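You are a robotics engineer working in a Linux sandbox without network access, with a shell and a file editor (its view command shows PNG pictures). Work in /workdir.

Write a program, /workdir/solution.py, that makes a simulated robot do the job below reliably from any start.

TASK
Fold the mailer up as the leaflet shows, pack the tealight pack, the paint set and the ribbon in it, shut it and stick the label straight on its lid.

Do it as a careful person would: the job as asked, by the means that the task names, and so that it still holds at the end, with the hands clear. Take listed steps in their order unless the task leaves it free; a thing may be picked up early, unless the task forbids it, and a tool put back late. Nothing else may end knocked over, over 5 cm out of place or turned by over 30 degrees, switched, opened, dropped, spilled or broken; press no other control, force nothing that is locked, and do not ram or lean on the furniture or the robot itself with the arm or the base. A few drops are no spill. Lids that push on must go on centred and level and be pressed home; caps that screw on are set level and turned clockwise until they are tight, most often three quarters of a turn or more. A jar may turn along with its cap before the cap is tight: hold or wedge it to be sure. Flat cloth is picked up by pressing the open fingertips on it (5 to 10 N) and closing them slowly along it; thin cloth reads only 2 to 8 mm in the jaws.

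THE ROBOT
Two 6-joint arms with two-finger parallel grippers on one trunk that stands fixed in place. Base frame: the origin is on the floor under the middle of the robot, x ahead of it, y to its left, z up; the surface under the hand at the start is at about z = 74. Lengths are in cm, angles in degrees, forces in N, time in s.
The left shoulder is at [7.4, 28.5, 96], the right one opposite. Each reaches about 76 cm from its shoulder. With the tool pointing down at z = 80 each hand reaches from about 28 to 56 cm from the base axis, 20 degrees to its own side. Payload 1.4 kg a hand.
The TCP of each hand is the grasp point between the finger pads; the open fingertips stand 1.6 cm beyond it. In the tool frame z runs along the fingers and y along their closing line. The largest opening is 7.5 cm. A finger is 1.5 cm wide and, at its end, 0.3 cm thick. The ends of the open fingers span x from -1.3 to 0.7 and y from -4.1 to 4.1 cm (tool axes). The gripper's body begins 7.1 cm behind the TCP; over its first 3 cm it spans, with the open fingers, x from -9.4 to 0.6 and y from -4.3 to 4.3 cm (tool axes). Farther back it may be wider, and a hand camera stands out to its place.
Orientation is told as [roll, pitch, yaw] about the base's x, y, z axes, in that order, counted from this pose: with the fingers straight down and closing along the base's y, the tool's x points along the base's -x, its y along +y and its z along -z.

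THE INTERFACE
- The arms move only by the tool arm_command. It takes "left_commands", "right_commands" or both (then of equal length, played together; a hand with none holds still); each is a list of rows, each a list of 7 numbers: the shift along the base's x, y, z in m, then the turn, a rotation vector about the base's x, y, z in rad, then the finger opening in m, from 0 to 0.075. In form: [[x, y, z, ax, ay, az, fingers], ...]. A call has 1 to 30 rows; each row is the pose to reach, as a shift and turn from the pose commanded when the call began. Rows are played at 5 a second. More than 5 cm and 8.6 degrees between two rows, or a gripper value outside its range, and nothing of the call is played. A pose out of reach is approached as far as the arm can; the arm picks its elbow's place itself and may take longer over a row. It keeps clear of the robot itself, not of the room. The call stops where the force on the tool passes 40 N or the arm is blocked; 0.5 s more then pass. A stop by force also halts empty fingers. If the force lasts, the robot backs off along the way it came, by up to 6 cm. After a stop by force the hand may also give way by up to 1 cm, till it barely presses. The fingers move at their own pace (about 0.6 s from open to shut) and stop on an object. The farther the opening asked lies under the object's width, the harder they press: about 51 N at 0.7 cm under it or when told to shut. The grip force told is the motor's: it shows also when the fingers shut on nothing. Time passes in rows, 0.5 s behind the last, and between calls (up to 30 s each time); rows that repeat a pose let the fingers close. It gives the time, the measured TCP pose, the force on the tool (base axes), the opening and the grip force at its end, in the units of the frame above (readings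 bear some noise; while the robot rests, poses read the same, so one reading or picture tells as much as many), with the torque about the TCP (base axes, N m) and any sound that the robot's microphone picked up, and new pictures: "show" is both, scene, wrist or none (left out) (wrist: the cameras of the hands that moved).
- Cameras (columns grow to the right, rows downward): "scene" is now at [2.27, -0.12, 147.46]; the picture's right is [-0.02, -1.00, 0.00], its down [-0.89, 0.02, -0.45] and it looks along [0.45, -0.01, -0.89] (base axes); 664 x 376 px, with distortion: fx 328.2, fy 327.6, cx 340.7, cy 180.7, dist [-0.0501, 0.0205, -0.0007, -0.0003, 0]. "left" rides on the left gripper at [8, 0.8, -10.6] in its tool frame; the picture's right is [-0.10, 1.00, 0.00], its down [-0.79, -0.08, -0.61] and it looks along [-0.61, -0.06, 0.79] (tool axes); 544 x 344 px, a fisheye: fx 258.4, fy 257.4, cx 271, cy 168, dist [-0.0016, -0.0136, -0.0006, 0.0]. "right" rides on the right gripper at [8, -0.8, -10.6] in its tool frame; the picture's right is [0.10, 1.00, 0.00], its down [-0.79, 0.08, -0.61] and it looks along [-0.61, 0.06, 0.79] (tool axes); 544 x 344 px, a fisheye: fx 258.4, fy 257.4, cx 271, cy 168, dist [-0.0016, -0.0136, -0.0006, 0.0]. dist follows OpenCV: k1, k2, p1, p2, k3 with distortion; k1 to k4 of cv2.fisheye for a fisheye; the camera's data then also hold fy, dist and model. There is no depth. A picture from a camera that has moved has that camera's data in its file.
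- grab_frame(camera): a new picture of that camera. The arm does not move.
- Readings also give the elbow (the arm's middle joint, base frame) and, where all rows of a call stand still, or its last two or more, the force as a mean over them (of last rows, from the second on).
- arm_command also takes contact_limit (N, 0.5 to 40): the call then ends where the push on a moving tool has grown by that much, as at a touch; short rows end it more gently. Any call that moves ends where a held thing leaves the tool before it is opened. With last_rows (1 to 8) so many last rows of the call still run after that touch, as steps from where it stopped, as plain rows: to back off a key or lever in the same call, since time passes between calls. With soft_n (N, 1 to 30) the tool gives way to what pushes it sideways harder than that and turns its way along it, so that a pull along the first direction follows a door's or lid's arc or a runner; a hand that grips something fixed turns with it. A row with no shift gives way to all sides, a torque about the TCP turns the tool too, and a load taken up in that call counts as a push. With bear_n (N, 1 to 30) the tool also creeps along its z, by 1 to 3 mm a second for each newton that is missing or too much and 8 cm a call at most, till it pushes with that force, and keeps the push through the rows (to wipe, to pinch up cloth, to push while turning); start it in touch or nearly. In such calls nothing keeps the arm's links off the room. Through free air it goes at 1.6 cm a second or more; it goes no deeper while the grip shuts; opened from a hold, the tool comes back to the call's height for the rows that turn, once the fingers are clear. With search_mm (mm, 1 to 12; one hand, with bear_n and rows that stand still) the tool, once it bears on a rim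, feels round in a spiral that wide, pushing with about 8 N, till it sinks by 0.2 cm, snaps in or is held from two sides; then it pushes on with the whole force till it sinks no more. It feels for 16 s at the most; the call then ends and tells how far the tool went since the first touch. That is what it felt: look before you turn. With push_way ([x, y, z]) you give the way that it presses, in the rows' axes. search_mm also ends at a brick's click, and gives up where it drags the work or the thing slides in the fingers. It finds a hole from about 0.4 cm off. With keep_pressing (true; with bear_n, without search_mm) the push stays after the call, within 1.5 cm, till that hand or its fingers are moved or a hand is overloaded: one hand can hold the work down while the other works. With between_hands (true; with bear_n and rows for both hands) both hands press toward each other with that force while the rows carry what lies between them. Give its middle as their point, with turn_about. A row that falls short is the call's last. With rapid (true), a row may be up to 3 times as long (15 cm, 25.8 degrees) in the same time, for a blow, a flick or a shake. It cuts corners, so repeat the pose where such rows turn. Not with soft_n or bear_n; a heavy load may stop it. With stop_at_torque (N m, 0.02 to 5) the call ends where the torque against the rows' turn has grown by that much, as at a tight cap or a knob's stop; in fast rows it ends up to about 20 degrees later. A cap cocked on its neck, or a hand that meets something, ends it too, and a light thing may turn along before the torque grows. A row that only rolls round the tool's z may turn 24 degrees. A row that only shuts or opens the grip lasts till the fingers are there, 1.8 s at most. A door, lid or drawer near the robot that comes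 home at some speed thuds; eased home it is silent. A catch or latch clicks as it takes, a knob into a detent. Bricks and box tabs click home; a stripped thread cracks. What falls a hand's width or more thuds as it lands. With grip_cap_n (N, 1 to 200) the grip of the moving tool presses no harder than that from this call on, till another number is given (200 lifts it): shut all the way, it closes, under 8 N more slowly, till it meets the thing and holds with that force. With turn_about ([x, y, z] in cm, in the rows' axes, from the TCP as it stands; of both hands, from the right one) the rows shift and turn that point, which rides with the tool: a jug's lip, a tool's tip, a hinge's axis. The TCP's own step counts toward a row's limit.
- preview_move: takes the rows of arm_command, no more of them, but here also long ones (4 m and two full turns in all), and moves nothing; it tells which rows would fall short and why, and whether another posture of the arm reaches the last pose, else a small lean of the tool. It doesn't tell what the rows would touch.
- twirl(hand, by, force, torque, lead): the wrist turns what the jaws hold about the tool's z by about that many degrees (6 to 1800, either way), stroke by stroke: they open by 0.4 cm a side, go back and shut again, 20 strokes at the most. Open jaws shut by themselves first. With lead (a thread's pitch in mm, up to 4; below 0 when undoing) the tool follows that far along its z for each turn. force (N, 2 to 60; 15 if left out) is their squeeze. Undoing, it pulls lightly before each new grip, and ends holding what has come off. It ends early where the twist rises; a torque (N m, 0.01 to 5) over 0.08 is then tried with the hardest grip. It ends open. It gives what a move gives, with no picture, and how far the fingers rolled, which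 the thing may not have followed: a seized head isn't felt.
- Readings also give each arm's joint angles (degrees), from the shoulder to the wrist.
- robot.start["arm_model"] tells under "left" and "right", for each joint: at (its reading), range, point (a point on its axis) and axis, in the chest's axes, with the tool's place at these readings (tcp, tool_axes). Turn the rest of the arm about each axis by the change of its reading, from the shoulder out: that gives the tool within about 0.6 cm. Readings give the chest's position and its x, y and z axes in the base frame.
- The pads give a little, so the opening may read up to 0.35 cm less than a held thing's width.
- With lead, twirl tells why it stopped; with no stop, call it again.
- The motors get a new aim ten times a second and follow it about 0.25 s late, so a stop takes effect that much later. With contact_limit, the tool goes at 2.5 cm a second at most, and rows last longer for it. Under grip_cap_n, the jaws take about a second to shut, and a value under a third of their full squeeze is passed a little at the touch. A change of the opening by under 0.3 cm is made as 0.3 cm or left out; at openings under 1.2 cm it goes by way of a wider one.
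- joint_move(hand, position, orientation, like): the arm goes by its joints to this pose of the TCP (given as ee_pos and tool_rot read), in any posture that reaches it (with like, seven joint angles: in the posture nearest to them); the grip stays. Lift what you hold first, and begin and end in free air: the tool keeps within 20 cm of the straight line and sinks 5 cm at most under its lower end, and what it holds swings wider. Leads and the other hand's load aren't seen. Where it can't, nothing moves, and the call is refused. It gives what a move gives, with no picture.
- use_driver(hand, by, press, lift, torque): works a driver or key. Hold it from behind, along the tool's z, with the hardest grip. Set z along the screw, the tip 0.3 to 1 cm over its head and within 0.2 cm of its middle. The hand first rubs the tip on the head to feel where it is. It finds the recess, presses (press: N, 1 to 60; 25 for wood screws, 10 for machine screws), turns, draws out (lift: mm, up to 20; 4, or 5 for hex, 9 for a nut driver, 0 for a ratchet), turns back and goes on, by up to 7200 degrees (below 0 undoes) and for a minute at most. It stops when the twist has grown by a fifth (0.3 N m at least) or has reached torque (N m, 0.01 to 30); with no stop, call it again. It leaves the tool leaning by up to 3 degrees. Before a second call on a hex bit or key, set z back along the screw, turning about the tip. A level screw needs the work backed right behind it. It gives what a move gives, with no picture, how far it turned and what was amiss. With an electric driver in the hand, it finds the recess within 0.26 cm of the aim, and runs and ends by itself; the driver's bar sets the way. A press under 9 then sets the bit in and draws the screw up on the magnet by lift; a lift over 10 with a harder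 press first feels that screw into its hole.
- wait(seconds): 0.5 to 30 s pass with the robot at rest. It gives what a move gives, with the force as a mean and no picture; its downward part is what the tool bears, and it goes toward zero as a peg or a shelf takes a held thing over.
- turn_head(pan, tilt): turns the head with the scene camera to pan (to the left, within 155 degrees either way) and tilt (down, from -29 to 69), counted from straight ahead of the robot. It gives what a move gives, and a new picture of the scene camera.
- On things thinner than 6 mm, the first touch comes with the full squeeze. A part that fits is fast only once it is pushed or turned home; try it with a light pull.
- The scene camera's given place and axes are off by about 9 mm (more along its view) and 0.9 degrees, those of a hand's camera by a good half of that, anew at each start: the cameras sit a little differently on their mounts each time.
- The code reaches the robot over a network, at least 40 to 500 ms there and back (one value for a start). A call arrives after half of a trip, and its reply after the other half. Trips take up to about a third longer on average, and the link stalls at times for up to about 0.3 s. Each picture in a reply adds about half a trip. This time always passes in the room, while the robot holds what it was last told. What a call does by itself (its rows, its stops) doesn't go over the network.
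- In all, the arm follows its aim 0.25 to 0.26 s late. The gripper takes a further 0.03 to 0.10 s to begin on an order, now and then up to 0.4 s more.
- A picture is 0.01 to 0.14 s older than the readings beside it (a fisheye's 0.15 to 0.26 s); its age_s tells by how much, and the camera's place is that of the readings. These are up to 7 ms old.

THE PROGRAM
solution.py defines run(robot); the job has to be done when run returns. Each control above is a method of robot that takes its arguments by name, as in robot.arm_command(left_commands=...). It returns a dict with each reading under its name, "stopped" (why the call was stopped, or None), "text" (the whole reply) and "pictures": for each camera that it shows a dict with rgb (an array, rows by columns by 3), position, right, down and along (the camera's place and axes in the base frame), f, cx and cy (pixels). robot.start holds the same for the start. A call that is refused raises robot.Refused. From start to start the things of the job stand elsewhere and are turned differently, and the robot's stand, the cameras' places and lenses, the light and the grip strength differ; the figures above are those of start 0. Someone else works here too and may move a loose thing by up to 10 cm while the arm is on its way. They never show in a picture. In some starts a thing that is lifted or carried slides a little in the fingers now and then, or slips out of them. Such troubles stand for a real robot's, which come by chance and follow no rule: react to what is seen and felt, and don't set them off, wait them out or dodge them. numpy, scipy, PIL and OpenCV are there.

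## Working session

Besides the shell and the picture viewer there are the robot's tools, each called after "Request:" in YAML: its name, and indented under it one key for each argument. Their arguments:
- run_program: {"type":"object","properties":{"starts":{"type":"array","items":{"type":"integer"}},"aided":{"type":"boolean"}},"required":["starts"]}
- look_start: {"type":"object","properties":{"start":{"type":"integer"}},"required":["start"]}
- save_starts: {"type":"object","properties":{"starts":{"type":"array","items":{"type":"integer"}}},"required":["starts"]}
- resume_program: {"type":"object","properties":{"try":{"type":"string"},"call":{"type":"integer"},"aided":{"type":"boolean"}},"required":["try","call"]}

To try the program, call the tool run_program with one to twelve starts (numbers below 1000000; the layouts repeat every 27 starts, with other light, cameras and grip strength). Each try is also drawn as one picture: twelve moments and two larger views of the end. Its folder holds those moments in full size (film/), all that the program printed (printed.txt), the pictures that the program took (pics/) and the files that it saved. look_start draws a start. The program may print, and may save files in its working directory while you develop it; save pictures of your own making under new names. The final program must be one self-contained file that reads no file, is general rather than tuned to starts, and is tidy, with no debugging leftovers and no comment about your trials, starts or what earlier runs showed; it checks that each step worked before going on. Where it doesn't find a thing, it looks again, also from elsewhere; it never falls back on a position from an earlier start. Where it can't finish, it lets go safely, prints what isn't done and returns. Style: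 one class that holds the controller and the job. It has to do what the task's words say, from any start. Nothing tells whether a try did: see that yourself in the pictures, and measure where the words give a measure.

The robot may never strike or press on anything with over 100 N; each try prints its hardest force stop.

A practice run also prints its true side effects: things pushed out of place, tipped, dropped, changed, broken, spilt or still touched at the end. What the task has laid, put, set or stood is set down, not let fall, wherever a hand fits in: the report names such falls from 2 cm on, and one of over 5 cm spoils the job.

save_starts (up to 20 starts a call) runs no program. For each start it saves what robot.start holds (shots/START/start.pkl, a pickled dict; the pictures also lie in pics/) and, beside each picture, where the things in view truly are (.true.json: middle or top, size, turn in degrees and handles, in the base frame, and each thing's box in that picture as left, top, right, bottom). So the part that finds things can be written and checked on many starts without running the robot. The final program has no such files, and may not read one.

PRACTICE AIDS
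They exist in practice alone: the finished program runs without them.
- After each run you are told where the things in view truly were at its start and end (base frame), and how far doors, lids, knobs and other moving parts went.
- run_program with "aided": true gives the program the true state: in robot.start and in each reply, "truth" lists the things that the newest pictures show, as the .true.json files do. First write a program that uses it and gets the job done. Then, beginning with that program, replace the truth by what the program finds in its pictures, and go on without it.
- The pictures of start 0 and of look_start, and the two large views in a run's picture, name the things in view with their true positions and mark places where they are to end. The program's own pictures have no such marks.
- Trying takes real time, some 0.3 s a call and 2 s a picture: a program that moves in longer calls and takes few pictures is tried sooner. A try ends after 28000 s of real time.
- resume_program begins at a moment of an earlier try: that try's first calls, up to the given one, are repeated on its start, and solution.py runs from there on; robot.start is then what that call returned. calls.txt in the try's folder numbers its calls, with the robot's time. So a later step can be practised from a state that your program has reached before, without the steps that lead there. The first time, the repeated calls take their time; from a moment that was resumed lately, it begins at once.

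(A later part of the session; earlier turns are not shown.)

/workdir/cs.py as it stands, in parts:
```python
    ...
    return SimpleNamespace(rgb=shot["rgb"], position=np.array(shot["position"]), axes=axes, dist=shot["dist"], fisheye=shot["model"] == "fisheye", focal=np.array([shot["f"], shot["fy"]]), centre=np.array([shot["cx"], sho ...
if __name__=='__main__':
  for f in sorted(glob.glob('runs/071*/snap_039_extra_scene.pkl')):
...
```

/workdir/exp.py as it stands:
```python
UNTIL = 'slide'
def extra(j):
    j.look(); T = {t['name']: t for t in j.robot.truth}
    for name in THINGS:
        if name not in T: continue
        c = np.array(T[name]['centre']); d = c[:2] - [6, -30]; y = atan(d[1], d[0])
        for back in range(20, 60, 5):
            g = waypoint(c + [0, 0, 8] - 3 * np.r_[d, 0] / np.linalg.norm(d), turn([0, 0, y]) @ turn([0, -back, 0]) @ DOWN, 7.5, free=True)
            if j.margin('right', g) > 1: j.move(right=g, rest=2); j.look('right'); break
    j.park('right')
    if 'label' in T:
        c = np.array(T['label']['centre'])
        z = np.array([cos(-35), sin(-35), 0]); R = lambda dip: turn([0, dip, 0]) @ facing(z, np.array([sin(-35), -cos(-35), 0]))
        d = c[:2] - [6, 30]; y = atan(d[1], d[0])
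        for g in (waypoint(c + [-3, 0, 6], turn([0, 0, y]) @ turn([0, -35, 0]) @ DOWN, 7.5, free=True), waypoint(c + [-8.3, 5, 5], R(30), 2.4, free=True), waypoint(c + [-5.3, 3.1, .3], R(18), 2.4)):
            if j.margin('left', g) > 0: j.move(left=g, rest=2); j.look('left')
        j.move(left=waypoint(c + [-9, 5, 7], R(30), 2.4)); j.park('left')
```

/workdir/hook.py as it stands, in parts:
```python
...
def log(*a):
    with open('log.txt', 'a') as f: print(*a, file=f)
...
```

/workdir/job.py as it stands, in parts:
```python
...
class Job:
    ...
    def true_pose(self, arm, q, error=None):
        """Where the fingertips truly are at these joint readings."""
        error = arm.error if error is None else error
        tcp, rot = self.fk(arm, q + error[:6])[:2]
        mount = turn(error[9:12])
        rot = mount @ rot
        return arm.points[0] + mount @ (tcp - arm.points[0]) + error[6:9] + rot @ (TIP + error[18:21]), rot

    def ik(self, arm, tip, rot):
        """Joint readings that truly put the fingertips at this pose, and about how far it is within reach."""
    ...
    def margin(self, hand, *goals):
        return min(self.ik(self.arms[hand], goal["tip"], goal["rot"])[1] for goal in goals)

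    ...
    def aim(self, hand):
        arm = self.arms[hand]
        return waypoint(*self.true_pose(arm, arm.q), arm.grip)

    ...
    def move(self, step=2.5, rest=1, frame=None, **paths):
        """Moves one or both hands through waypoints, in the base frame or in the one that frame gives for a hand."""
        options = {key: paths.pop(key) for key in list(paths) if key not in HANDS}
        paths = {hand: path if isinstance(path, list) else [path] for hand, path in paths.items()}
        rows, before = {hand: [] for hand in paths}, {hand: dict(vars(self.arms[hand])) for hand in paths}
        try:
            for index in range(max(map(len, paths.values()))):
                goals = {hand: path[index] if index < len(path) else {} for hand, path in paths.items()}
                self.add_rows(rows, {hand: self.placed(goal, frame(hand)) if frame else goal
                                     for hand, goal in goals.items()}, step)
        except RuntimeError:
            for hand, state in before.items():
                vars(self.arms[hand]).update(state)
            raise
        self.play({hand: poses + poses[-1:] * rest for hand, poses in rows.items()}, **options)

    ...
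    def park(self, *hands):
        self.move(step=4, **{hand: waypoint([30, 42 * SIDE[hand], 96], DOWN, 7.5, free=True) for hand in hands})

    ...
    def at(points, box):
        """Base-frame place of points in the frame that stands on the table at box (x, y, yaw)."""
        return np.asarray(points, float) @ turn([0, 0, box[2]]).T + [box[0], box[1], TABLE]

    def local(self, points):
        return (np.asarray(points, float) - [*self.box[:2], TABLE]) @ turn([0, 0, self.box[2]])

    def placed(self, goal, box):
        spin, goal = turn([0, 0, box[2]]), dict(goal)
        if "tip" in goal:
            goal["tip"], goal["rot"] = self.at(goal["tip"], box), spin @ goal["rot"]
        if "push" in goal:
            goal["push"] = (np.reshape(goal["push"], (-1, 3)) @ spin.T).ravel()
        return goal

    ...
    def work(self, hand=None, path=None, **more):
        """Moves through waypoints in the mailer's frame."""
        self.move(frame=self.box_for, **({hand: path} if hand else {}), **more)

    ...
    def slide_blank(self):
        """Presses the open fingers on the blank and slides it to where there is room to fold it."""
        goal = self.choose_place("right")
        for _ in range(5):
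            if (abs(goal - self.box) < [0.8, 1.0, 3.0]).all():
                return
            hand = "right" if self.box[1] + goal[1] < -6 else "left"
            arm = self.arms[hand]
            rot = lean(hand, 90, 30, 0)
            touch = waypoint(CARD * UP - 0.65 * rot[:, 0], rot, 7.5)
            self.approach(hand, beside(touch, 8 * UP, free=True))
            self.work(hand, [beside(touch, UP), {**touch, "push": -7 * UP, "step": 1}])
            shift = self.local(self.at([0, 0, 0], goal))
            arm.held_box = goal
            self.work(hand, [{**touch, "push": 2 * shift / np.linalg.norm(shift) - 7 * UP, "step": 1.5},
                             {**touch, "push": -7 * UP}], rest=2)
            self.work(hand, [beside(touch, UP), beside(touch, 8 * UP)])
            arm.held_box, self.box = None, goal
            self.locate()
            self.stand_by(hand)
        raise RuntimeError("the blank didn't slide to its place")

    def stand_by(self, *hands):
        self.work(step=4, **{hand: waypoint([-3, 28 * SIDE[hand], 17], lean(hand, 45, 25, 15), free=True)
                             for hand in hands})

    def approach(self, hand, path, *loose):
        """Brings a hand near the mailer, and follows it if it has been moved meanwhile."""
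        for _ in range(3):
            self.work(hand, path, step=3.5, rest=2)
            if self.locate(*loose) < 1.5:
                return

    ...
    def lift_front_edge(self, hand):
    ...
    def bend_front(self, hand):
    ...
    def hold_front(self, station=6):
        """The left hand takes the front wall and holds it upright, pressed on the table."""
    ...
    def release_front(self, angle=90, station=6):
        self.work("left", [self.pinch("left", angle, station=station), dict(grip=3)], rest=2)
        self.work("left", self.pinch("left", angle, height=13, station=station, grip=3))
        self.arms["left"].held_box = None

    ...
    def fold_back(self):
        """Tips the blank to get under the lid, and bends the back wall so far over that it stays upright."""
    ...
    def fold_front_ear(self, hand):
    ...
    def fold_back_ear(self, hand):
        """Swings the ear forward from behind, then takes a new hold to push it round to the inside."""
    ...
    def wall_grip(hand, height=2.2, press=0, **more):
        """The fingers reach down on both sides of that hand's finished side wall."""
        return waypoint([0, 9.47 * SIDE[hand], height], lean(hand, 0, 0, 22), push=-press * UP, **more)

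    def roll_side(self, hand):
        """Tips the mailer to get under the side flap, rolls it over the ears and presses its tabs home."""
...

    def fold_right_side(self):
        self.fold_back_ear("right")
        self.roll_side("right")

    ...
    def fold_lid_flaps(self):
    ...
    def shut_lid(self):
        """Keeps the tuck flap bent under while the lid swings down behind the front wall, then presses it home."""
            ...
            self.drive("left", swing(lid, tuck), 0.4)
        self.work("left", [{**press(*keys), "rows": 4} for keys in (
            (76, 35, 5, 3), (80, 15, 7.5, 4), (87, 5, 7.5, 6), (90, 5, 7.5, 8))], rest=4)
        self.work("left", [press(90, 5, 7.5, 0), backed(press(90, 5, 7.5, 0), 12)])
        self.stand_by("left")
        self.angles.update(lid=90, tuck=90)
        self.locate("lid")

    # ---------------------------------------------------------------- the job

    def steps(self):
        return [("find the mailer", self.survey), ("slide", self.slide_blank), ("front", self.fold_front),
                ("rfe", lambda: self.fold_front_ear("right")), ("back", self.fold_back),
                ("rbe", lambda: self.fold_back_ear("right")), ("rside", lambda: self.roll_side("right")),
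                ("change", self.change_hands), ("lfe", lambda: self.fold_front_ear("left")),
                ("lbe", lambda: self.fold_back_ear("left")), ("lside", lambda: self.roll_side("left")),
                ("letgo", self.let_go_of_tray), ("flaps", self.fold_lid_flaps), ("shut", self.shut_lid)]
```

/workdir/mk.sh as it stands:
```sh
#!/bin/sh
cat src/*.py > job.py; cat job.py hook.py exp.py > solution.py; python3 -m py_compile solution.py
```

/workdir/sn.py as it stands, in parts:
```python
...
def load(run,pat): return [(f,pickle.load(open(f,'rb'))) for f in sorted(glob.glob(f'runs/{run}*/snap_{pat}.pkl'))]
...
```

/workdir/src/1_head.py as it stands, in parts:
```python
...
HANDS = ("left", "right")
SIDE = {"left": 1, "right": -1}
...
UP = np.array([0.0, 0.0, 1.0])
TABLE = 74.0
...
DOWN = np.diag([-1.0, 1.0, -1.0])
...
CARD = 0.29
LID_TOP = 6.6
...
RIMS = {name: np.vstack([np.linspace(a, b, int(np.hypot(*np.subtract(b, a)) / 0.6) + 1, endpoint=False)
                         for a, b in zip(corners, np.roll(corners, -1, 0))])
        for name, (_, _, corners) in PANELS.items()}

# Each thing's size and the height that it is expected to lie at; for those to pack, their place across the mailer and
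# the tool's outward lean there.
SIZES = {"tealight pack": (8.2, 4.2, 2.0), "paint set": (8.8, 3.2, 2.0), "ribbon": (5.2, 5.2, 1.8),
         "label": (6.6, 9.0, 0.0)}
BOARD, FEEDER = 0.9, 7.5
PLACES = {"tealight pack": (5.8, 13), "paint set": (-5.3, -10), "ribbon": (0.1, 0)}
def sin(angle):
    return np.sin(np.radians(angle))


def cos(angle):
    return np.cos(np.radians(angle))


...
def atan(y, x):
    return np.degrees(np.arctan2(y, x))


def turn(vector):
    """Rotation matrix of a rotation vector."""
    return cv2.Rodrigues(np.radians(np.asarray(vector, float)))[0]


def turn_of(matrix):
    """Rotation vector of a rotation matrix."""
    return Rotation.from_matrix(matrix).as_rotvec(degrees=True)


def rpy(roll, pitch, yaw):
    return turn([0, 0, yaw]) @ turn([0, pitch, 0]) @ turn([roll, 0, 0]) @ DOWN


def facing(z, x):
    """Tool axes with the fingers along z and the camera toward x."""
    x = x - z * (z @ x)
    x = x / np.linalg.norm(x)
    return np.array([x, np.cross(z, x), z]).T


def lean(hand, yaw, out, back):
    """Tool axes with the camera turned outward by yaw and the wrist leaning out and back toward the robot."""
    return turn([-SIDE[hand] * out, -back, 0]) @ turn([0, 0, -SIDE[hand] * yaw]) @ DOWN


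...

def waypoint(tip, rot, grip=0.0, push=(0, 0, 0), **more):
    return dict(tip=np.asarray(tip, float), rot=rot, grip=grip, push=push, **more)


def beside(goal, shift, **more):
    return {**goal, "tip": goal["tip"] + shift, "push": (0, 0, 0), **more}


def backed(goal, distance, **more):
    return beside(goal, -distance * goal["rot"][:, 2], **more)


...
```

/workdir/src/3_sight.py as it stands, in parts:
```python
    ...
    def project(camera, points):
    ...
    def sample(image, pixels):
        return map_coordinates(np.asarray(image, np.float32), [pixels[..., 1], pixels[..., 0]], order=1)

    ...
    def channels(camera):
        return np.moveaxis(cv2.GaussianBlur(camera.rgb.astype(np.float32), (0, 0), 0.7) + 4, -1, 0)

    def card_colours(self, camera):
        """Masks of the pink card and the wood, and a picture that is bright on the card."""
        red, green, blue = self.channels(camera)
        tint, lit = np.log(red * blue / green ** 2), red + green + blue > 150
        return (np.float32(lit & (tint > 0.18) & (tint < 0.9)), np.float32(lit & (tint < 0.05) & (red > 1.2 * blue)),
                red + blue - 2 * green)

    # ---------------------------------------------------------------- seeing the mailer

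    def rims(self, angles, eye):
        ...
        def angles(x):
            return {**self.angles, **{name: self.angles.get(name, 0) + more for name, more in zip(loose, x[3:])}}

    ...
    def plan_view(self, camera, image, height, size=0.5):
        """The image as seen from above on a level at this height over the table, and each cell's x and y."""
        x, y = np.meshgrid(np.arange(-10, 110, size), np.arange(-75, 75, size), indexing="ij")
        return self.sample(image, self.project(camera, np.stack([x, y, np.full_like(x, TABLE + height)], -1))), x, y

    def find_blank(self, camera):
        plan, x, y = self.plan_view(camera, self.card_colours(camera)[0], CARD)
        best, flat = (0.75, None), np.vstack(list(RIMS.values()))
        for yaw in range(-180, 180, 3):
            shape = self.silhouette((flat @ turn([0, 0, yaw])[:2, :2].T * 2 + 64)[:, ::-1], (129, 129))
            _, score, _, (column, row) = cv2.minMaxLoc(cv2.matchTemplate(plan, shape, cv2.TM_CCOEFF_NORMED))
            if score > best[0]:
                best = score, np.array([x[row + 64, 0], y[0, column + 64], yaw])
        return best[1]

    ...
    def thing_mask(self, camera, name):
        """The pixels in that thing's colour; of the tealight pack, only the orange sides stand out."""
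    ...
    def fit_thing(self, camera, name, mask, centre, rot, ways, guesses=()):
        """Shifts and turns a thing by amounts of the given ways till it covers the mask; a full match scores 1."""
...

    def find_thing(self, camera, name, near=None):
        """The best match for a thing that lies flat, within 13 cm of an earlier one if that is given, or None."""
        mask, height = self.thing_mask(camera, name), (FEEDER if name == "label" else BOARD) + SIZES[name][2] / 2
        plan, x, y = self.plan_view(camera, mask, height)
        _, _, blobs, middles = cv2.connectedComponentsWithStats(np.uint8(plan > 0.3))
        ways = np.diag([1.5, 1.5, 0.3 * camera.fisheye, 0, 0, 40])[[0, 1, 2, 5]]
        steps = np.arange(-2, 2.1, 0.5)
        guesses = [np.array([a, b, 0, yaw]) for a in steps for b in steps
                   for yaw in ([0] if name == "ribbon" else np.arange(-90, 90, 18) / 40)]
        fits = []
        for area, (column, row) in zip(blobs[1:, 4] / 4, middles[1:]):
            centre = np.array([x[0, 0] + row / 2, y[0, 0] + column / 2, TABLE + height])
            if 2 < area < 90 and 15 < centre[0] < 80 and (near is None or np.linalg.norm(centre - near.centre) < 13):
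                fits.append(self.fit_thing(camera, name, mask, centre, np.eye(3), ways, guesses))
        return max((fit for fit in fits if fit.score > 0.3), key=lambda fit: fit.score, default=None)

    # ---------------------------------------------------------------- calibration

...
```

View /workdir/view/a.png

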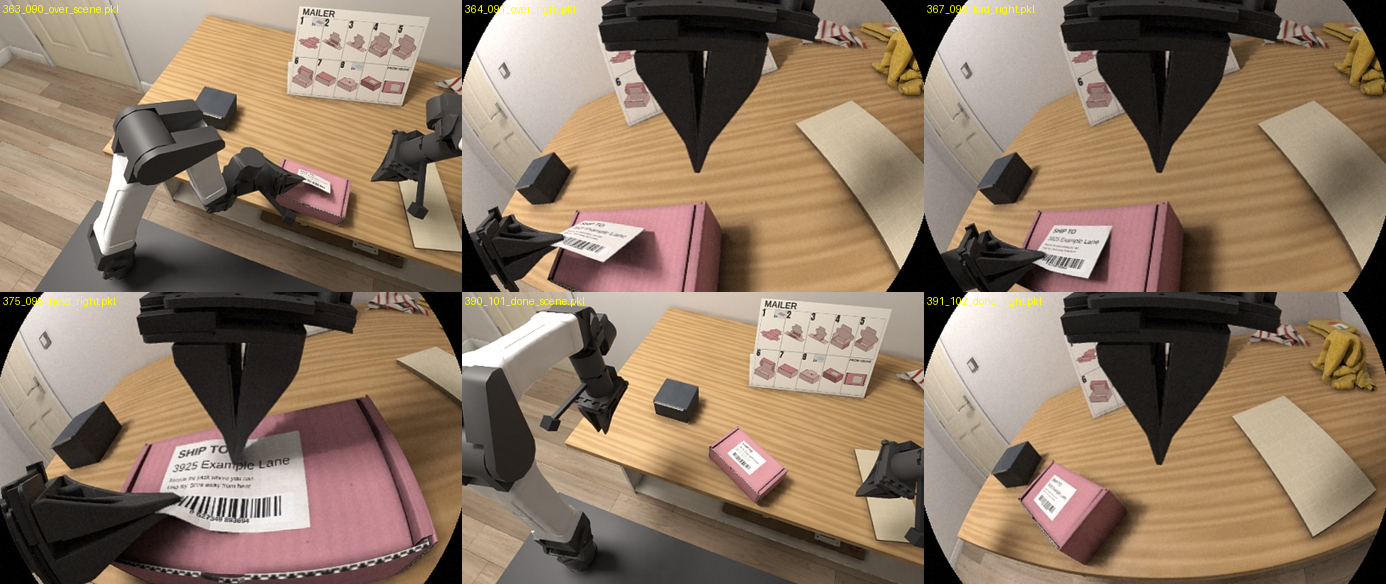

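```bash
cd /workdir; python3 - <<'E'
p='src/3_sight.py'; s=open(p).read()
s=s.replace('''    # ---------------------------------------------------------------- seeing the mailer
''','''    def free_mask(self, camera):
        """The pixels that show the bare table or the card."""
        red, green, blue = self.channels(camera)
        warmth = np.log(red / blue)
        return ((warmth > np.percentile(warmth[self.card_colours(camera)[1] > 0], 70) - 0.26)
                | (red * blue > 1.08 * green ** 2) & (red > 1.15 * green))

    # ---------------------------------------------------------------- seeing the mailer
''')
a=s.index("    def find_thing("); b=s.index("    # ---------------------------------------------------------------- calibration")
s=s[:a]+'''    def find_thing(self, camera, name, level):
        """The best match for a thing that lies flat about this high over the table, or None."""
        mask, height = self.thing_mask(camera, name), level + SIZES[name][2] / 2
        plan, x, y = self.plan_view(camera, mask, height)
        _, _, blobs, middles = cv2.connectedComponentsWithStats(np.uint8(plan > 0.3))
        ways = np.diag([1.5, 1.5, 0.4 if name == "label" and camera.fisheye else 0, 0, 0, 40])[[0, 1, 2, 5]]
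        steps, yaws = np.arange(-2, 2.1, 0.5), [0] if name == "ribbon" else np.arange(-90, 90, 18) / 40
        guesses, fits = [np.array([a, b, 0, yaw]) for a in steps for b in steps for yaw in yaws], []
        for area, (column, row) in zip(blobs[1:, 4] / 4, middles[1:]):
            centre = np.array([x[0, 0] + row / 2, y[0, 0] + column / 2, TABLE + height])
            if 2 < area < 90 and 15 < centre[0] < 80:
                fits.append(self.fit_thing(camera, name, mask, centre, np.eye(3), ways, guesses))
        found = max(fits, key=lambda fit: fit.score, default=None)
        if not found or found.score < (0.7 if name == "label" else 0.45):
            return None
        around = self.project(camera, self.corners(name, 1)[0] @ found.rot.T + found.centre + UP)
        if level == BOARD and self.sample(self.free_mask(camera), around).mean() > 0.7:
            return self.find_thing(camera, name, 0)
        found.yaw = (atan(found.rot[1, 0], found.rot[0, 0]) + 90) % 180 - 90
        return found

    def radial(self, hand, point, **more):
        """The waypoint at this point with the tool leaning toward that hand's shoulder as little as reach allows."""
        away = point - self.arms[hand].points[0]
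        goals = [waypoint(point, rpy(0, -back, atan(away[1], away[0])), **more) for back in range(15, 61, 5)]
        return next((goal for goal in goals if self.margin(hand, goal) > 1), None)

    def seek(self, hand, name, level, neighbours=()):
        """Finds a thing with a hand's camera: where the scene camera sees it or its neighbours, else all round."""
        scene = self.look()
        hints = [found.centre[:2] for found in (self.find_thing(scene, each, level) for each in (name, *neighbours))
                 if found and not self.in_tray(found.centre)]
        for spot in hints + [np.array([x, y * SIDE[hand]]) for x, y in ((45, 26), (62, 28), (60, 48), (40, 48))]:
            away = spot - self.arms[hand].points[0, :2]
            goal = self.radial(hand, np.r_[spot - 3 * away / np.linalg.norm(away), TABLE + level + 10], grip=7.5,
                               free=True)
            if goal:
                self.move(step=3.5, rest=2, **{hand: goal})
                found = self.find_thing(self.look(hand), name, level)
                if found and not self.in_tray(found.centre):
                    return found
        raise RuntimeError(f"the {name} was not found")

    def in_tray(self, point):
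        return (abs(self.local(point)[:2]) < [6.5, 10]).all()

    def choose_place(self, needs, best):
        """The place for the mailer nearest to the best one for the arms where the points in needs are clear."""
        self.park(*HANDS)
        camera = self.look()
        free, x, y = self.plan_view(camera, self.free_mask(camera), 0)
        free = cv2.morphologyEx(np.uint8(free > 0.5), cv2.MORPH_CLOSE, np.ones((3, 3)))
        room = (cv2.distanceTransform(free, cv2.DIST_L2, 5) - cv2.distanceTransform(1 - free, cv2.DIST_L2, 5)) / 2

        def cost(place):
            clear = self.sample(room, (needs + place - [x[0, 0], y[0, 0]])[:, ::-1] * 2).min()
            return 8 * max(0, 2 - clear) + np.linalg.norm((place - best) * [2, 1])

        return np.r_[min(np.mgrid[36:43.1:0.5, -12:14.1:0.5].reshape(2, -1).T, key=cost), 0]

'''+s[b:]
open(p,'w').write(s)

p='src/1_head.py'; s=open(p).read()
s=s.replace('''
# Each thing's size''','''FLAT = np.vstack(list(RIMS.values()))
# Points of the table that have to be free to fold the right side and the left side, and to pack and shut the mailer.
ROOM_RIGHT = np.vstack([FLAT[FLAT[:, 0] > -4], [(u, -22) for u in (10, 15, 20)]])
ROOM_LEFT = np.array([(u, 26.5) for u in range(-3, 21, 3)] + [(u, -11) for u in (-3, 0, 3, 6)])
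ROOM_TRAY = np.array([(u, v) for u in (-3, 0, 3, 6) for v in (-11, 11)])

# Each thing's size''')
s=s.replace('''def waypoint(''','''def label_grip(dip):
    """Tool axes of the left hand that has the label's near left corner between its fingers, dipping forward."""
    return turn([0, dip, 0]) @ turn([0, 0, -35]) @ facing(np.array([1.0, 0, 0]), np.array([0, -1.0, 0]))


def waypoint(''')
open(p,'w').write(s)

p='src/3_sight.py'; s=open(p).read()
s=s.replace("best, flat = (0.75, None), np.vstack(list(RIMS.values()))","best = 0.75, None").replace("(flat @ turn","(FLAT @ turn")
open(p,'w').write(s)

p='src/4_fold.py'; s=open(p).read()
s=s.replace('goal = self.choose_place("right")','goal = self.choose_place(ROOM_RIGHT, [np.clip(self.box[0], 38, 41), np.clip(self.box[1], -2, 6)])')
a=s.index("    def fold_right_side(")
s=s[:a]+'''    def carry_tray(self, goal):
        """The right hand takes the finished wall, carries the mailer to the goal and presses it on the table."""
        for _ in range(3):
            self.approach("right", self.wall_grip("right", 9, grip=3, free=True), "back")
            self.work("right", self.wall_grip("right", grip=3, step=1.5))
            self.work("right", self.wall_grip("right"), rest=3)
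            if 0.5 < self.width("right") < 1.3:
                self.work("right", self.wall_grip("right", 2.8))
                self.box = self.arms["right"].held_box = goal
                self.work("right", [self.wall_grip("right", 2.8, step=1.5), self.wall_grip("right", press=10)], rest=2)
                self.locate("back")
                return
            self.let_go_of_tray()
        raise RuntimeError("the side wall can't be held")

    def let_go_of_tray(self):
        self.work("right", [self.wall_grip("right"), dict(grip=3)], rest=2)
        self.work("right", self.wall_grip("right", 10, grip=3))
        self.arms["right"].held_box = None

    def change_hands(self):
        self.release_front()
        self.stand_by(*HANDS)
        self.carry_tray(self.choose_place(ROOM_LEFT, [self.box[0], np.clip(self.box[1], -6, 2)]))

    def place_tray(self):
        """Sets the finished tray where both arms reach it well."""
        self.stand_by("left")
        self.let_go_of_tray()
        self.stand_by("right")
        goal = self.choose_place(ROOM_TRAY, [self.box[0], np.clip(self.box[1], -7, 2)])
        self.locate("back")
        if (abs(goal - self.box) > [1.5, 2, 5]).any():
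            self.carry_tray(goal)
            self.let_go_of_tray()
            self.stand_by("right")

'''
open(p,'w').write(s)

open('src/5_pack.py','w').write('''    # ---------------------------------------------------------------- packing

    def grasp(self, name, found):
        """The most upright waypoint within reach that takes the thing across its width, and its lean, or None."""
        away = found.centre - self.arms["right"].points[0]
        ahead, options = atan(away[1], away[0]), []
        for yaw in [ahead] if name == "ribbon" else [found.yaw, found.yaw + 180]:
            for back in range(26, 47, 4):
                for side in (0, -8, 8):
                    goal = waypoint(found.centre + turn([0, 0, yaw]) @ [-0.4, 0, 0.5 - SIZES[name][2] / 2],
                                    turn([0, 0, yaw]) @ turn([side, 0, 0]) @ rpy(0, -back, 0), min(SIZES[name][1] + 2.4, 7.5))
                    if self.margin("right", goal, beside(goal, 5 * UP)) > 0.7:
                        options.append((back / 2 + abs(side) - cos(yaw - ahead), goal, back))
        return min(options, key=lambda option: option[0])[1:] if options else None

    def pull_nearer(self, name, found):
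        """Hooks the fingertips behind the nearer end of a thing that lies too far off and draws it round."""
        away = (found.centre - self.arms["right"].points[0]) * [1, 1, 0]
        away, (length, width, _) = away / np.linalg.norm(away), SIZES[name]
        end = 0 if name == "ribbon" else -0.3 * length * found.rot[:, 0] * np.sign(found.rot[:, 0] @ away)
        over = self.radial("right", found.centre + end + (width / 2 + 2.5) * away + 3.5 * UP)
        if not over:
            raise RuntimeError(f"the {name} is out of reach")
        self.move(right=[{**over, "free": True}, beside(over, -3.8 * UP, step=1),
                         beside(over, -3.8 * UP - 6 * away, step=1), beside(over, 2 * UP - 6 * away)])

    def pick(self, name):
        """Finds and takes a thing; gives how it lies in the tool and the tool's lean, or None if that failed."""
        found = self.seek("right", name, BOARD, [other for other in PLACES if other != name])
        for _ in range(4):
            plan = self.grasp(name, found)
            if not plan:
                return self.pull_nearer(name, found)
            self.move(step=3.5, rest=2, right=beside(plan[0], 5 * UP, free=True))
            self.settle("right")
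            last, found = found, self.find_thing(self.look("right"), name, BOARD)
            if not found or self.in_tray(found.centre):
                return None
            if np.linalg.norm(found.centre - last.centre) < 1.5:
                break
        goal, back = self.grasp(name, found) or plan
        self.move(right=[beside(goal, 3 * UP), {**goal, "step": 1.5}])
        self.move(right=dict(grip=0), rest=5, grip_cap_n=12)
        self.move(right=beside(goal, 5 * UP, grip=0), rest=2)
        if not self.holds(name):
            return None
        centre = goal["rot"].T @ (found.centre - goal["tip"]) * [1, 0, 1]
        return SimpleNamespace(centre=centre, rot=turn([0, back, 0]).T.T @ DOWN, back=back)

    def holds(self, name):
        return abs(self.width("right") - SIZES[name][1]) < 0.6

    def follow_slide(self, name, held):
        """Looks how the thing lies in the fingers now."""
        camera = self.look("right")
        tip, rot = self.true_pose(self.arms["right"], camera.q)
        ways = np.array([[*0.6 * rot[:, 0], 0, 0, 0], [*0.6 * rot[:, 2], 0, 0, 0], [0, 0, 0, *6 * rot[:, 1]]])
        guesses = np.mgrid[-3:4, -3:4, -3:4].reshape(3, -1).T * [1, 1, 1.5]
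        fit = self.fit_thing(camera, name, self.thing_mask(camera, name), tip + rot @ held.centre, rot @ held.rot, ways,
                             guesses)
        if fit.score > 0.5:
            held.centre, held.rot = rot.T @ (fit.centre - tip), rot.T @ fit.rot

    def filling(self):
        """The area of what lies in the mailer, as far as the scene camera sees it."""
        camera, (u, v) = self.look(), np.mgrid[-2:5:0.25, -8:8:0.25]
        pixels = self.project(camera, self.at(np.stack([u, v, np.full_like(u, 2.2)], -1), self.box))
        return (1 - self.sample(self.card_colours(camera)[0], pixels)).sum() / 16

    def put(self, name, held):
        """Carries the thing in over the side wall and sets it down on the base."""
        v, tilt = PLACES[name]
        rot, gate = lean("right", 0, tilt, min(held.back, 34)), waypoint([-1, -23, 10], lean("right", 0, 0, 26))
        self.move(step=3, right=beside(self.aim("right"), 3 * UP - 2 * self.aim("right")["rot"][:, 2], free=True))
        self.approach("right", {**gate, "free": True}, "back")
        self.work("right", [waypoint([-1.5, 0.6 * v, 9.5], rot), waypoint([0, 0.7 * v, 8.5], rot)], rest=2)
        self.settle("right")
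        if self.holds(name):
            self.follow_slide(name, held)
            corners = (np.vstack(self.corners(name)) @ held.rot.T + held.centre) @ rot.T
            down = waypoint([-corners[:, 0].mean(), v - corners[:, 1].mean(), CARD - corners[:, 2].min()], rot)
            self.work("right", [beside(down, [0, -0.3 * v, 7.5]), beside(down, [0, -0.08 * v, 2], step=1.5),
                                {**down, "step": 1, "push": -UP}], rest=2)
            wide = SIZES[name][1] + 0.6
            self.work("right", {**down, "grip": wide}, rest=3, grip_cap_n=200)
            self.work("right", [backed(down, 3, grip=wide), waypoint([-2.5, 0.6 * v, 10.5], rot, wide)])
        self.work("right", {**gate, "grip": 7.5}, step=3.5, grip_cap_n=200)

    def pack(self, name):
        self.locate("back")
        before = self.filling()
        for _ in range(5):
            held = self.pick(name)
            if held:
                self.put(name, held)
            else:
                self.move(right=dict(grip=7.5), grip_cap_n=200)
            self.park("right")
            self.locate("back")
            if self.filling() > before + 7:
                return
        raise RuntimeError(f"the {name} didn't get into the mailer")

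''')
s=open('src/5_rest.py').read()
a=s.index("    # ---------------------------------------------------------------- the job")
open('src/6_lid.py','w').write(s[:a].lstrip('\n'))
open('src/7_label.py','w').write('''    # ---------------------------------------------------------------- the label

    def peel_label(self):
        """Pinches the corner that stands out of the feeder and peels the label off; tells whether it came."""
        found, corner = self.seek("left", "label", FEEDER), np.array([-2.4, 3.1, 0])

        def go(path, **more):
            self.move(frame=lambda hand: np.r_[found.centre[:2], found.yaw], **more,
                      left=[{**goal, "tip": goal["tip"] + (found.centre[2] - TABLE) * UP} for goal in path])

        def peel(angle, force):
            return waypoint([-1.1 - 1.3 * cos(angle), corner[1], 1.3 * sin(angle)], label_grip(angle), step=0.7,
                            push=force * np.array([-cos(angle), 0, sin(angle)]))

        near = waypoint(corner + [-6, 2, 5], label_grip(30), 2.4)
        for _ in range(3):
            go([{**near, "free": True}], step=3.5, rest=2)
            last, found = found, self.find_thing(self.look("left"), "label", FEEDER)
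            if not found:
                return False
            if np.linalg.norm(found.centre - last.centre) < 1.5:
                break
        frame = [*found.centre[:2], found.yaw]
        pinches = [waypoint(corner, label_grip(dip), 2.4) for dip in range(12, 31, 3)]
        pinch = next((goal for goal in pinches if self.margin("left", self.placed(beside(goal, [-3, 0, FEEDER]), frame)) > 0.5),
                     pinches[-1])
        go([beside(pinch, [-3, 0, 0])], rest=2)
        self.settle("left")
        for back in (0, 0.4, 0.8):
            go([beside(pinch, [-back, 0, 0], step=0.7)], rest=2)
            self.settle("left")
            self.move(left=dict(grip=0), rest=4, grip_cap_n=200)
            if self.width("left") < 0.2:
                break
            self.move(left=dict(grip=2.4), rest=3)
        else:
            go([beside(pinch, [-3, 0, 0]), near])
            return False
        go([peel(30, 1), peel(45, 2)])
        for force in (3, 5, 7, 9):
            go([peel(65, force)], rest=3)
            if self.where("left")[2] > found.centre[2] + 2.1:
                break
        go([waypoint(corner + [1, 0, 8], label_grip(65), step=0.7), waypoint(corner + [-3, -12, 10], label_grip(45))])
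        left = self.find_thing(self.look(), "label", FEEDER)
        return not left or np.linalg.norm(left.centre - found.centre) > 3

    def dabs(self, spots):
        """Waypoints of the right fingertips that press on these spots of the lid, one by one."""
        path = []
        for u, v in spots:
            down = waypoint([u, v, LID_TOP], lean("right", 0, 22, 10), push=-6 * UP)
            path += [beside(down, 0.9 * UP), down, down, beside(down, 0.9 * UP)]
        return path

    def stick_label(self):
        """Lays the label down from its far edge on, holds it there to let go of its corner and presses all of it on."""
        def lay(angle, height=0, **more):
            return waypoint([3.3 - 5.7 * cos(angle), 3.1, LID_TOP + 5.7 * sin(angle) + height], label_grip(30), **more)

        if not any(self.peel_label() for _ in range(4)):
            raise RuntimeError("the label didn't come off the feeder")
        watch = waypoint([0, -11, LID_TOP + 7], lean("right", 0, 22, 10), free=True)
        self.locate()
        self.approach("left", beside(lay(30, 7), [-2, 6, 0], free=True))
        self.work(left=lay(30, 2, step=1.5), right=watch, rest=3)
        self.settle("left")
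        self.arms["left"].held_box = self.frame_for_label(lay(30, 2))
        self.work("left", [lay(30, 1.5, step=1), *(lay(angle, step=0.5) for angle in (30, 20, 11))], rest=2)
        path = self.dabs([(2.2, -3.2), (2.2, -1.1), (2.2, 1.1), (2.2, 3.2), (0, -3.2), (0, -1.1), (1.2, 0.8)])
        self.work("right", beside(path[0], UP))
        self.settle("right")
        self.work("right", path[:-1] + [dict(push=-10 * UP)], rest=2)
        loose = beside(lay(11), [0.3, 0, 0.5], grip=1.6)
        self.work("left", loose, rest=3)
        self.work("left", [*(beside(loose, [-far, 0.4 * far, 0.1 * far], step=0.7) for far in (1.5, 3, 6)),
                           beside(loose, [-7, 8, 8])])
        self.arms["left"].held_box = None
        self.work("right", path[-1:] + self.dabs([(u, v) for u in (2.2, 0, -2.2) for v in (-3.4, -1.1, 1.1, 3.4)]))
        self.work("right", watch)
        self.stand_by(*HANDS)
        self.locate("lid")
        found = self.find_thing(self.look(), "label", LID_TOP)
        if not found or (abs(self.local(found.centre)[:2]) > [2.2, 4]).any() or abs(found.yaw - self.box[2]) > 10:
            raise RuntimeError("the label isn't straight on the lid")

    def frame_for_label(self, hover):
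        """The mailer's frame, shifted and turned against what the label has slid in the left fingers."""
        camera, spin = self.look("right"), turn([0, 0, self.box[2]])
        rot, tip = spin @ turn([0, 36, 0]), self.where("left")
        centre = tip + rot @ [2.4, -3.1, 0]
        ways = np.array([[*0.6 * rot[:, 0], 0, 0, 0], [*0.6 * rot[:, 1], 0, 0, 0], [0, 0, 0, *6 * rot[:, 2]],
                         [*0.2 * rot[:, 2], *-5 * rot[:, 1]]])
        fit = self.fit_thing(camera, "label", self.thing_mask(camera, "label"), centre, rot, ways,
                             np.mgrid[-3:4, -3:4, -4:5, 0:1].reshape(4, -1).T * [1, 1, 1.2, 1])
        if fit.score < 0.6:
            raise RuntimeError("the label isn't in the fingers")
        shift, yaw = (fit.centre - centre) @ rot, turn_of(rot.T @ fit.rot)[2]
        return np.r_[self.at(-shift, self.box)[:2], self.box[2] - yaw]

''')
open('src/8_job.py','w').write('''    # ---------------------------------------------------------------- the job

    def steps(self):
        return [("find the mailer", self.survey), ("slide", self.slide_blank), ("front", self.fold_front),
                ("rfe", lambda: self.fold_front_ear("right")), ("back", self.fold_back),
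                ("rbe", lambda: self.fold_back_ear("right")), ("rside", lambda: self.roll_side("right")),
                ("change", self.change_hands), ("lfe", lambda: self.fold_front_ear("left")),
                ("lbe", lambda: self.fold_back_ear("left")), ("lside", lambda: self.roll_side("left")),
                ("letgo", self.place_tray), *((name[:3], lambda name=name: self.pack(name)) for name in PLACES),
                ("flaps", self.fold_lid_flaps), ("shut", self.shut_lid), ("label", self.stick_label)]
''')
E
rm src/5_rest.py; sed -i 's/rot=turn(\[0, back, 0\]).T.T @ DOWN/rot=rpy(0, -back, 0).T/' src/5_pack.py; ./mk.sh; sed -n 1,60p geo.py; cat > dry2.py <<'E'
from job import *
import pickle,sys
class Rob:
    start=pickle.load(open('shots/5/start.pkl','rb'))
class Dry(Job):
    def __init__(s,box):
        super().__init__(Rob); s.box=np.array(box,float); s.M={}; s.w=.3; s.low={}
    def play(s,rows,**k): pass
    def locate(s,*a): return 0
    def settle(s,h): pass
    def width(s,h): return getattr(s,'w',7.5)
    def where(s,h): return s.aim(h)['tip']
    def choose_place(s,*a): s.park(*HANDS); return s.box
    def leg(s,arm,goal,step):
        tip,rot=s.true_pose(arm,arm.q); m=s.ik(arm,goal.get('tip',tip),goal.get('rot',rot))[1]
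        f=sys._getframe(1)
        while f.f_code.co_name in('add_rows','move','work','drive','approach'): f=f.f_back
        k=f.f_code.co_name+':'+arm.hand[0]; s.M[k]=min(s.M.get(k,(99,0)),(m,f.f_lineno))
        first,last=arm.q,s.ik(arm,goal.get('tip',tip),goal.get('rot',rot))[0]
        return 1,lambda p:last
    def frame_for_label(s,h): return s.box
    def peel_label(s): return True
    def find_thing(s,*a): return SimpleNamespace(centre=s.at([0,0,6],s.box),yaw=0)
    def look(s,*a): pass
    def holds(s,n): return True
    def follow_slide(s,*a): pass
def phase(j,n):
    j.park(*HANDS)
    if n==0:
        h="right" if j.box[1]>3 else "left"; j.stand_by(*HANDS); j.lift_front_edge(h); j.bend_front(h); j.hold_front(); j.fold_front_ear('right'); j.fold_back(); j.fold_back_ear('right'); j.roll_side('right')
    if n==1: j.w=.8; j.carry_tray(j.box); j.fold_front_ear('left'); j.fold_back_ear('left'); j.roll_side('left'); j.let_go_of_tray()
    if n==2:
        for name in PLACES:
            for back in (26,34): j.put(name,SimpleNamespace(centre=rpy(0,-back,0).T@[.4,0,.5],rot=rpy(0,-back,0).T,back=back))
        j.angles['front']=90; j.fold_lid_flaps(); j.shut_lid(); j.stick_label()
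if __name__=='__main__':
  for n in range(3):
    print('phase',n)
    for x in (36,38,40,42,44):
        o=[]
        for y in range(-12,15,4):
            j=Dry([x,y,0]); phase(j,n); k=min(j.M,key=j.M.get); o.append('%4.1f %-12s'%(j.M[k][0],k[:7]+k[-1]+str(j.M[k][1])))
        print(x,' '.join(o))
E
python3 dry2.py
```

```text
"""Offline gripper/panel geometry: clearances and drawings, all in the mailer frame."""
from off import *
from scipy.spatial import ConvexHull
FZ=[1.6,0,-2.4,-4.2,-5.2,-7.1]; FX=[-.5,-2,-4,-6,-8,-8]; FT=[.25,.55,1.35,2.1,2.4,2.6]
def boxv(x0,x1,y0,y1,z0,z1): return np.array([(x,y,z) for x in (x0,x1) for y in (y0,y1) for z in (z0,z1)],float)
def cyl(c,ax,r,h0,h1):
    ax=np.array(ax,float); a=np.cross(ax,[.3,.5,.8]); a/=np.linalg.norm(a); b=np.cross(ax,a)
    return np.array([np.array(c)+ax*h+r*(a*cos(t)+b*sin(t)) for h in (h0,h1) for t in range(0,360,45)])
def parts(hand,g):
    P={}
    for s,n in ((1,'f+'),(-1,'f-')):
        for k in range(5):
            P[n+str(k)]=np.array([(x,s*(g/2+t),FZ[i]) for i in (k,k+1) for x in (.65,FX[i]) for t in (0,FT[i])])
    P['body']=boxv(-9.4,.6,-4.3,4.3,-10.1,-7.1); P['rack']=boxv(-7,-1.5,-6.5,6.5,-9.6,-8)
    P['motor']=cyl([-4.4,0,0],[0,0,1],3.1,-27,-10); y=.8*SIDE[hand]
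    P['cam']=boxv(6.5,10.5,y-2,y+2,-13.5,-9.5); P['stalk']=boxv(-1.5,7,y-.6,y+.6,-13.2,-12)
    return {k:v-TIP for k,v in P.items()}
_c={}
def cloud(hand,g):
    key=(hand,round(g,1))
    if key not in _c:
        out=[];lab=[]
        for n,v in parts(hand,g).items():
            h=ConvexHull(v); st=.35 if n[0]=='f' and n[2] in '01' else .9
            for a,b,c in v[h.simplices]:
                k=int(max(np.linalg.norm(b-a),np.linalg.norm(c-a),np.linalg.norm(c-b))/st)+1
                p=[a+(b-a)*i/k+(c-a)*m/k for i in range(k+1) for m in range(k+1-i)]; out+=p; lab+=[n[:2] if n[0]=='f' else n]*len(p)
        out=np.array(out); _,i=np.unique((out/.15).round(),axis=0,return_index=True); _c[key]=out[i],np.array(lab)[i]
    return _c[key]
def frame(name,A):
    p=Job.folded(name,[(0,0,0),(1,0,0),(0,1,0),(0,0,1)],A); return p[0],(p[1:]-p[0]).T
def pdist(name,A,pts):
    o,R=frame(name,A); q=(pts-o)@R; c=np.array(PANELS[name][3],float); e=np.roll(c,-1,0)-c
    d=q[:,None,:2]-c; t=np.clip((d*e).sum(2)/(e*e).sum(1),0,1); D=np.linalg.norm(d-t[...,None]*e,axis=2).min(1)
    cr=d[...,0]*e[:,1]-d[...,1]*e[:,0]; D[(cr>=0).all(1)|(cr<=0).all(1)]=0
    w=abs(q[:,2])-CARD/2; return np.where(D>0,np.hypot(D,np.maximum(w,0)),w)
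def local(j,h): 
    return j.local(h['tip']),turn([0,0,-j.box[2]])@h['rot']
def clear(j,A,lim=1.0,**hands):
    out=[]; W={}
    for hand,h in hands.items():
        t,R=local(j,h); c,lab=cloud(hand,h.get('grip',0)); p=W[hand]=c@R.T+t; s=hand[0].upper()+f"m{j.margin(hand,h['tip'],h['rot']):.0f}"
        if p[:,2].min()<lim: s+=f" table:{lab[p[:,2].argmin()]}={p[:,2].min():.1f}"
        w=j.at(p); b=np.hypot(np.maximum(w[:,0]-15,0),np.maximum(w[:,2]-91,0)+np.maximum(84-w[:,2],0))
        if b.min()<3: s+=f" ROBOT:{lab[b.argmin()]}={b.min():.1f}"
        for n in PANELS:
            d=pdist(n,A,p)
            for l in sorted(set(lab[d<lim])): s+=f" {n}:{l}={d[lab==l].min():.1f}"
        out.append(s)
    if len(W)==2:
        from scipy.spatial import cKDTree
        out.append('hands=%.1f'%cKDTree(W['left']).query(W['right'][::3])[0].min())
    return ' | '.join(out)
def draw(j,A,az=-130,el=25,s=7,size=(380,300),**hands):
    V=np.array([[-sin(az),cos(az),0],[sin(el)*cos(az),sin(el)*sin(az),-cos(el)],[cos(el)*cos(az),cos(el)*sin(az),sin(el)]])
    im=np.full((size[1],size[0],3),255.);zb=np.full(im.shape[:2],-1e9); yy,xx=np.mgrid[:size[1],:size[0]]
    def face(p,col):
        q=(p-[0,0,9])@V.T; px=q[:,:2]*s+[size[0]/2,size[1]/2]; m=np.zeros(im.shape[:2],np.uint8); cv2.fillPoly(m,[px.round().astype(np.int32)],1)
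        n=np.cross(q[1]-q[0],q[2]-q[0]); n/=np.linalg.norm(n)+1e-12
        if abs(n[2])<.02: return
phase 0
36 -5.2 fold_bar972  -1.3 fold_bar972   2.6 fold_bar972   3.2 park:ll332    2.0 fold_bal924   0.3 fold_bal924  -0.9 fold_bal924 
38 -7.8 fold_bar972  -2.6 fold_bar972   1.7 fold_bar972   3.2 park:ll332    2.7 fold_bal924   1.2 fold_bal924   0.1 fold_bal924 
40 -7.5 fold_bar972  -5.8 fold_bar972   0.5 fold_bar972   2.7 lift_frl844   2.5 lift_frr844   1.8 lift_frr844  -0.8 lift_frr844 
42 -7.1 fold_bar972  -5.4 fold_bar972  -2.1 fold_bar972   1.3 fold_bar966   0.9 lift_frr844  -0.6 lift_frr844  -2.0 lift_frr844 
44 -6.8 fold_bar972  -5.1 fold_bar972  -2.9 fold_bar972  -0.7 fold_bar966  -1.4 lift_frr844  -3.1 lift_frr844  -3.2 lift_frr844 
phase 1
36  3.2 park:ll332    3.2 park:ll332    3.2 park:ll332    3.2 park:ll332    3.2 park:ll332    1.8 fold_bal965  -0.6 fold_bal965 
38  3.2 park:ll332    3.2 park:ll332    3.2 park:ll332    3.2 park:ll332    3.2 park:ll332    1.0 fold_bal965  -1.7 fold_bal966 
40  3.2 park:ll332    3.2 park:ll332    3.2 park:ll332    3.2 fold_bal966   1.9 fold_bal966  -0.5 fold_bal966  -3.5 fold_bal966 
42  3.0 fold_bal966   3.0 fold_bal966   2.3 fold_bal966   1.3 fold_bal966  -0.5 fold_bal966  -2.2 fold_bal966  -5.9 fold_bal965 
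44  1.0 fold_bal966   1.0 fold_bal966   0.3 fold_bal966  -0.7 fold_bal966  -1.9 fold_bal966  -4.7 fold_bal965  -5.7 fold_bal965 
phase 2
36 -2.4 fold_lir1208 -0.1 fold_lir1208 -2.0 stick_ll1318 -5.7 stick_ll1318 -9.9 stick_ll1318 -12.5 stick_ll1318 -9.1 stick_ll1318
38 -2.0 fold_lir1208  0.2 fold_lir1208 -1.0 stick_ll1318 -3.7 stick_ll1318 -6.4 stick_ll1318 -7.4 stick_ll1318 -4.6 stick_ll1318
40 -1.7 fold_lir1208  0.4 put:rr1124   -0.0 stick_ll1318 -2.1 stick_ll1318 -3.7 stick_ll1318 -4.0 stick_ll1318 -1.7 stick_ll1318
42 -1.3 fold_lir1208  0.4 put:rr1124    0.4 put:rr1124   -0.6 stick_ll1318 -1.7 stick_ll1318 -1.6 stick_ll1318 -1.3 fold_tul1189
44 -2.3 fold_tul1189 -0.7 fold_tul1189  0.4 put:rr1124    0.4 put:rr1124    0.0 stick_ll1318 -0.5 fold_tul1189 -3.1 fold_tul1189
```

```bash
cd /workdir; python3 - <<'E'
p='src/7_label.py'; s=open(p).read()
s=s.replace('''for far in (1.5, 3, 6)),
                           beside(loose, [-7, 8, 8])])''','''for far in (1.5, 3, 4.5)),
                           beside(loose, [-4, 4, 8], rot=label_grip(55))])''')
open(p,'w').write(s)
p='src/4_fold.py'; s=open(p).read()
s=s.replace("[np.clip(self.box[0], 38, 41), np.clip(self.box[1], -2, 6)]","[np.clip(self.box[0], 38, 40), np.clip(self.box[1], -1, 5)]").replace("np.clip(self.box[1], -7, 2)","np.clip(self.box[1], -6, -1)")
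open(p,'w').write(s)
E
echo "" > exp.py; ./mk.sh; python3 dry2.py | tail -5
```

```text
36 -2.9 stick_ll1318 -1.9 stick_ll1318 -1.0 stick_ll1318 -3.9 stick_ll1318 -6.9 stick_ll1318 -8.7 stick_ll1318 -6.6 stick_ll1318
38 -2.4 stick_ll1318 -1.3 stick_ll1318 -0.1 stick_ll1318 -2.3 stick_ll1318 -4.3 stick_ll1318 -5.0 stick_ll1318 -3.1 stick_ll1318
40 -1.9 stick_ll1318 -0.8 stick_ll1318  0.4 put:rr1124   -0.9 stick_ll1318 -2.2 stick_ll1318 -2.4 stick_ll1318 -0.8 stick_ll1318
42 -1.4 stick_ll1318 -0.4 stick_ll1318  0.4 put:rr1124    0.4 put:rr1124   -0.5 stick_ll1318 -0.5 stick_ll1318 -1.3 fold_tul1189
44 -2.3 fold_tul1189 -0.7 fold_tul1189  0.4 put:rr1124    0.4 put:rr1124    0.4 put:rr1124   -0.5 fold_tul1189 -3.1 fold_tul1189
```

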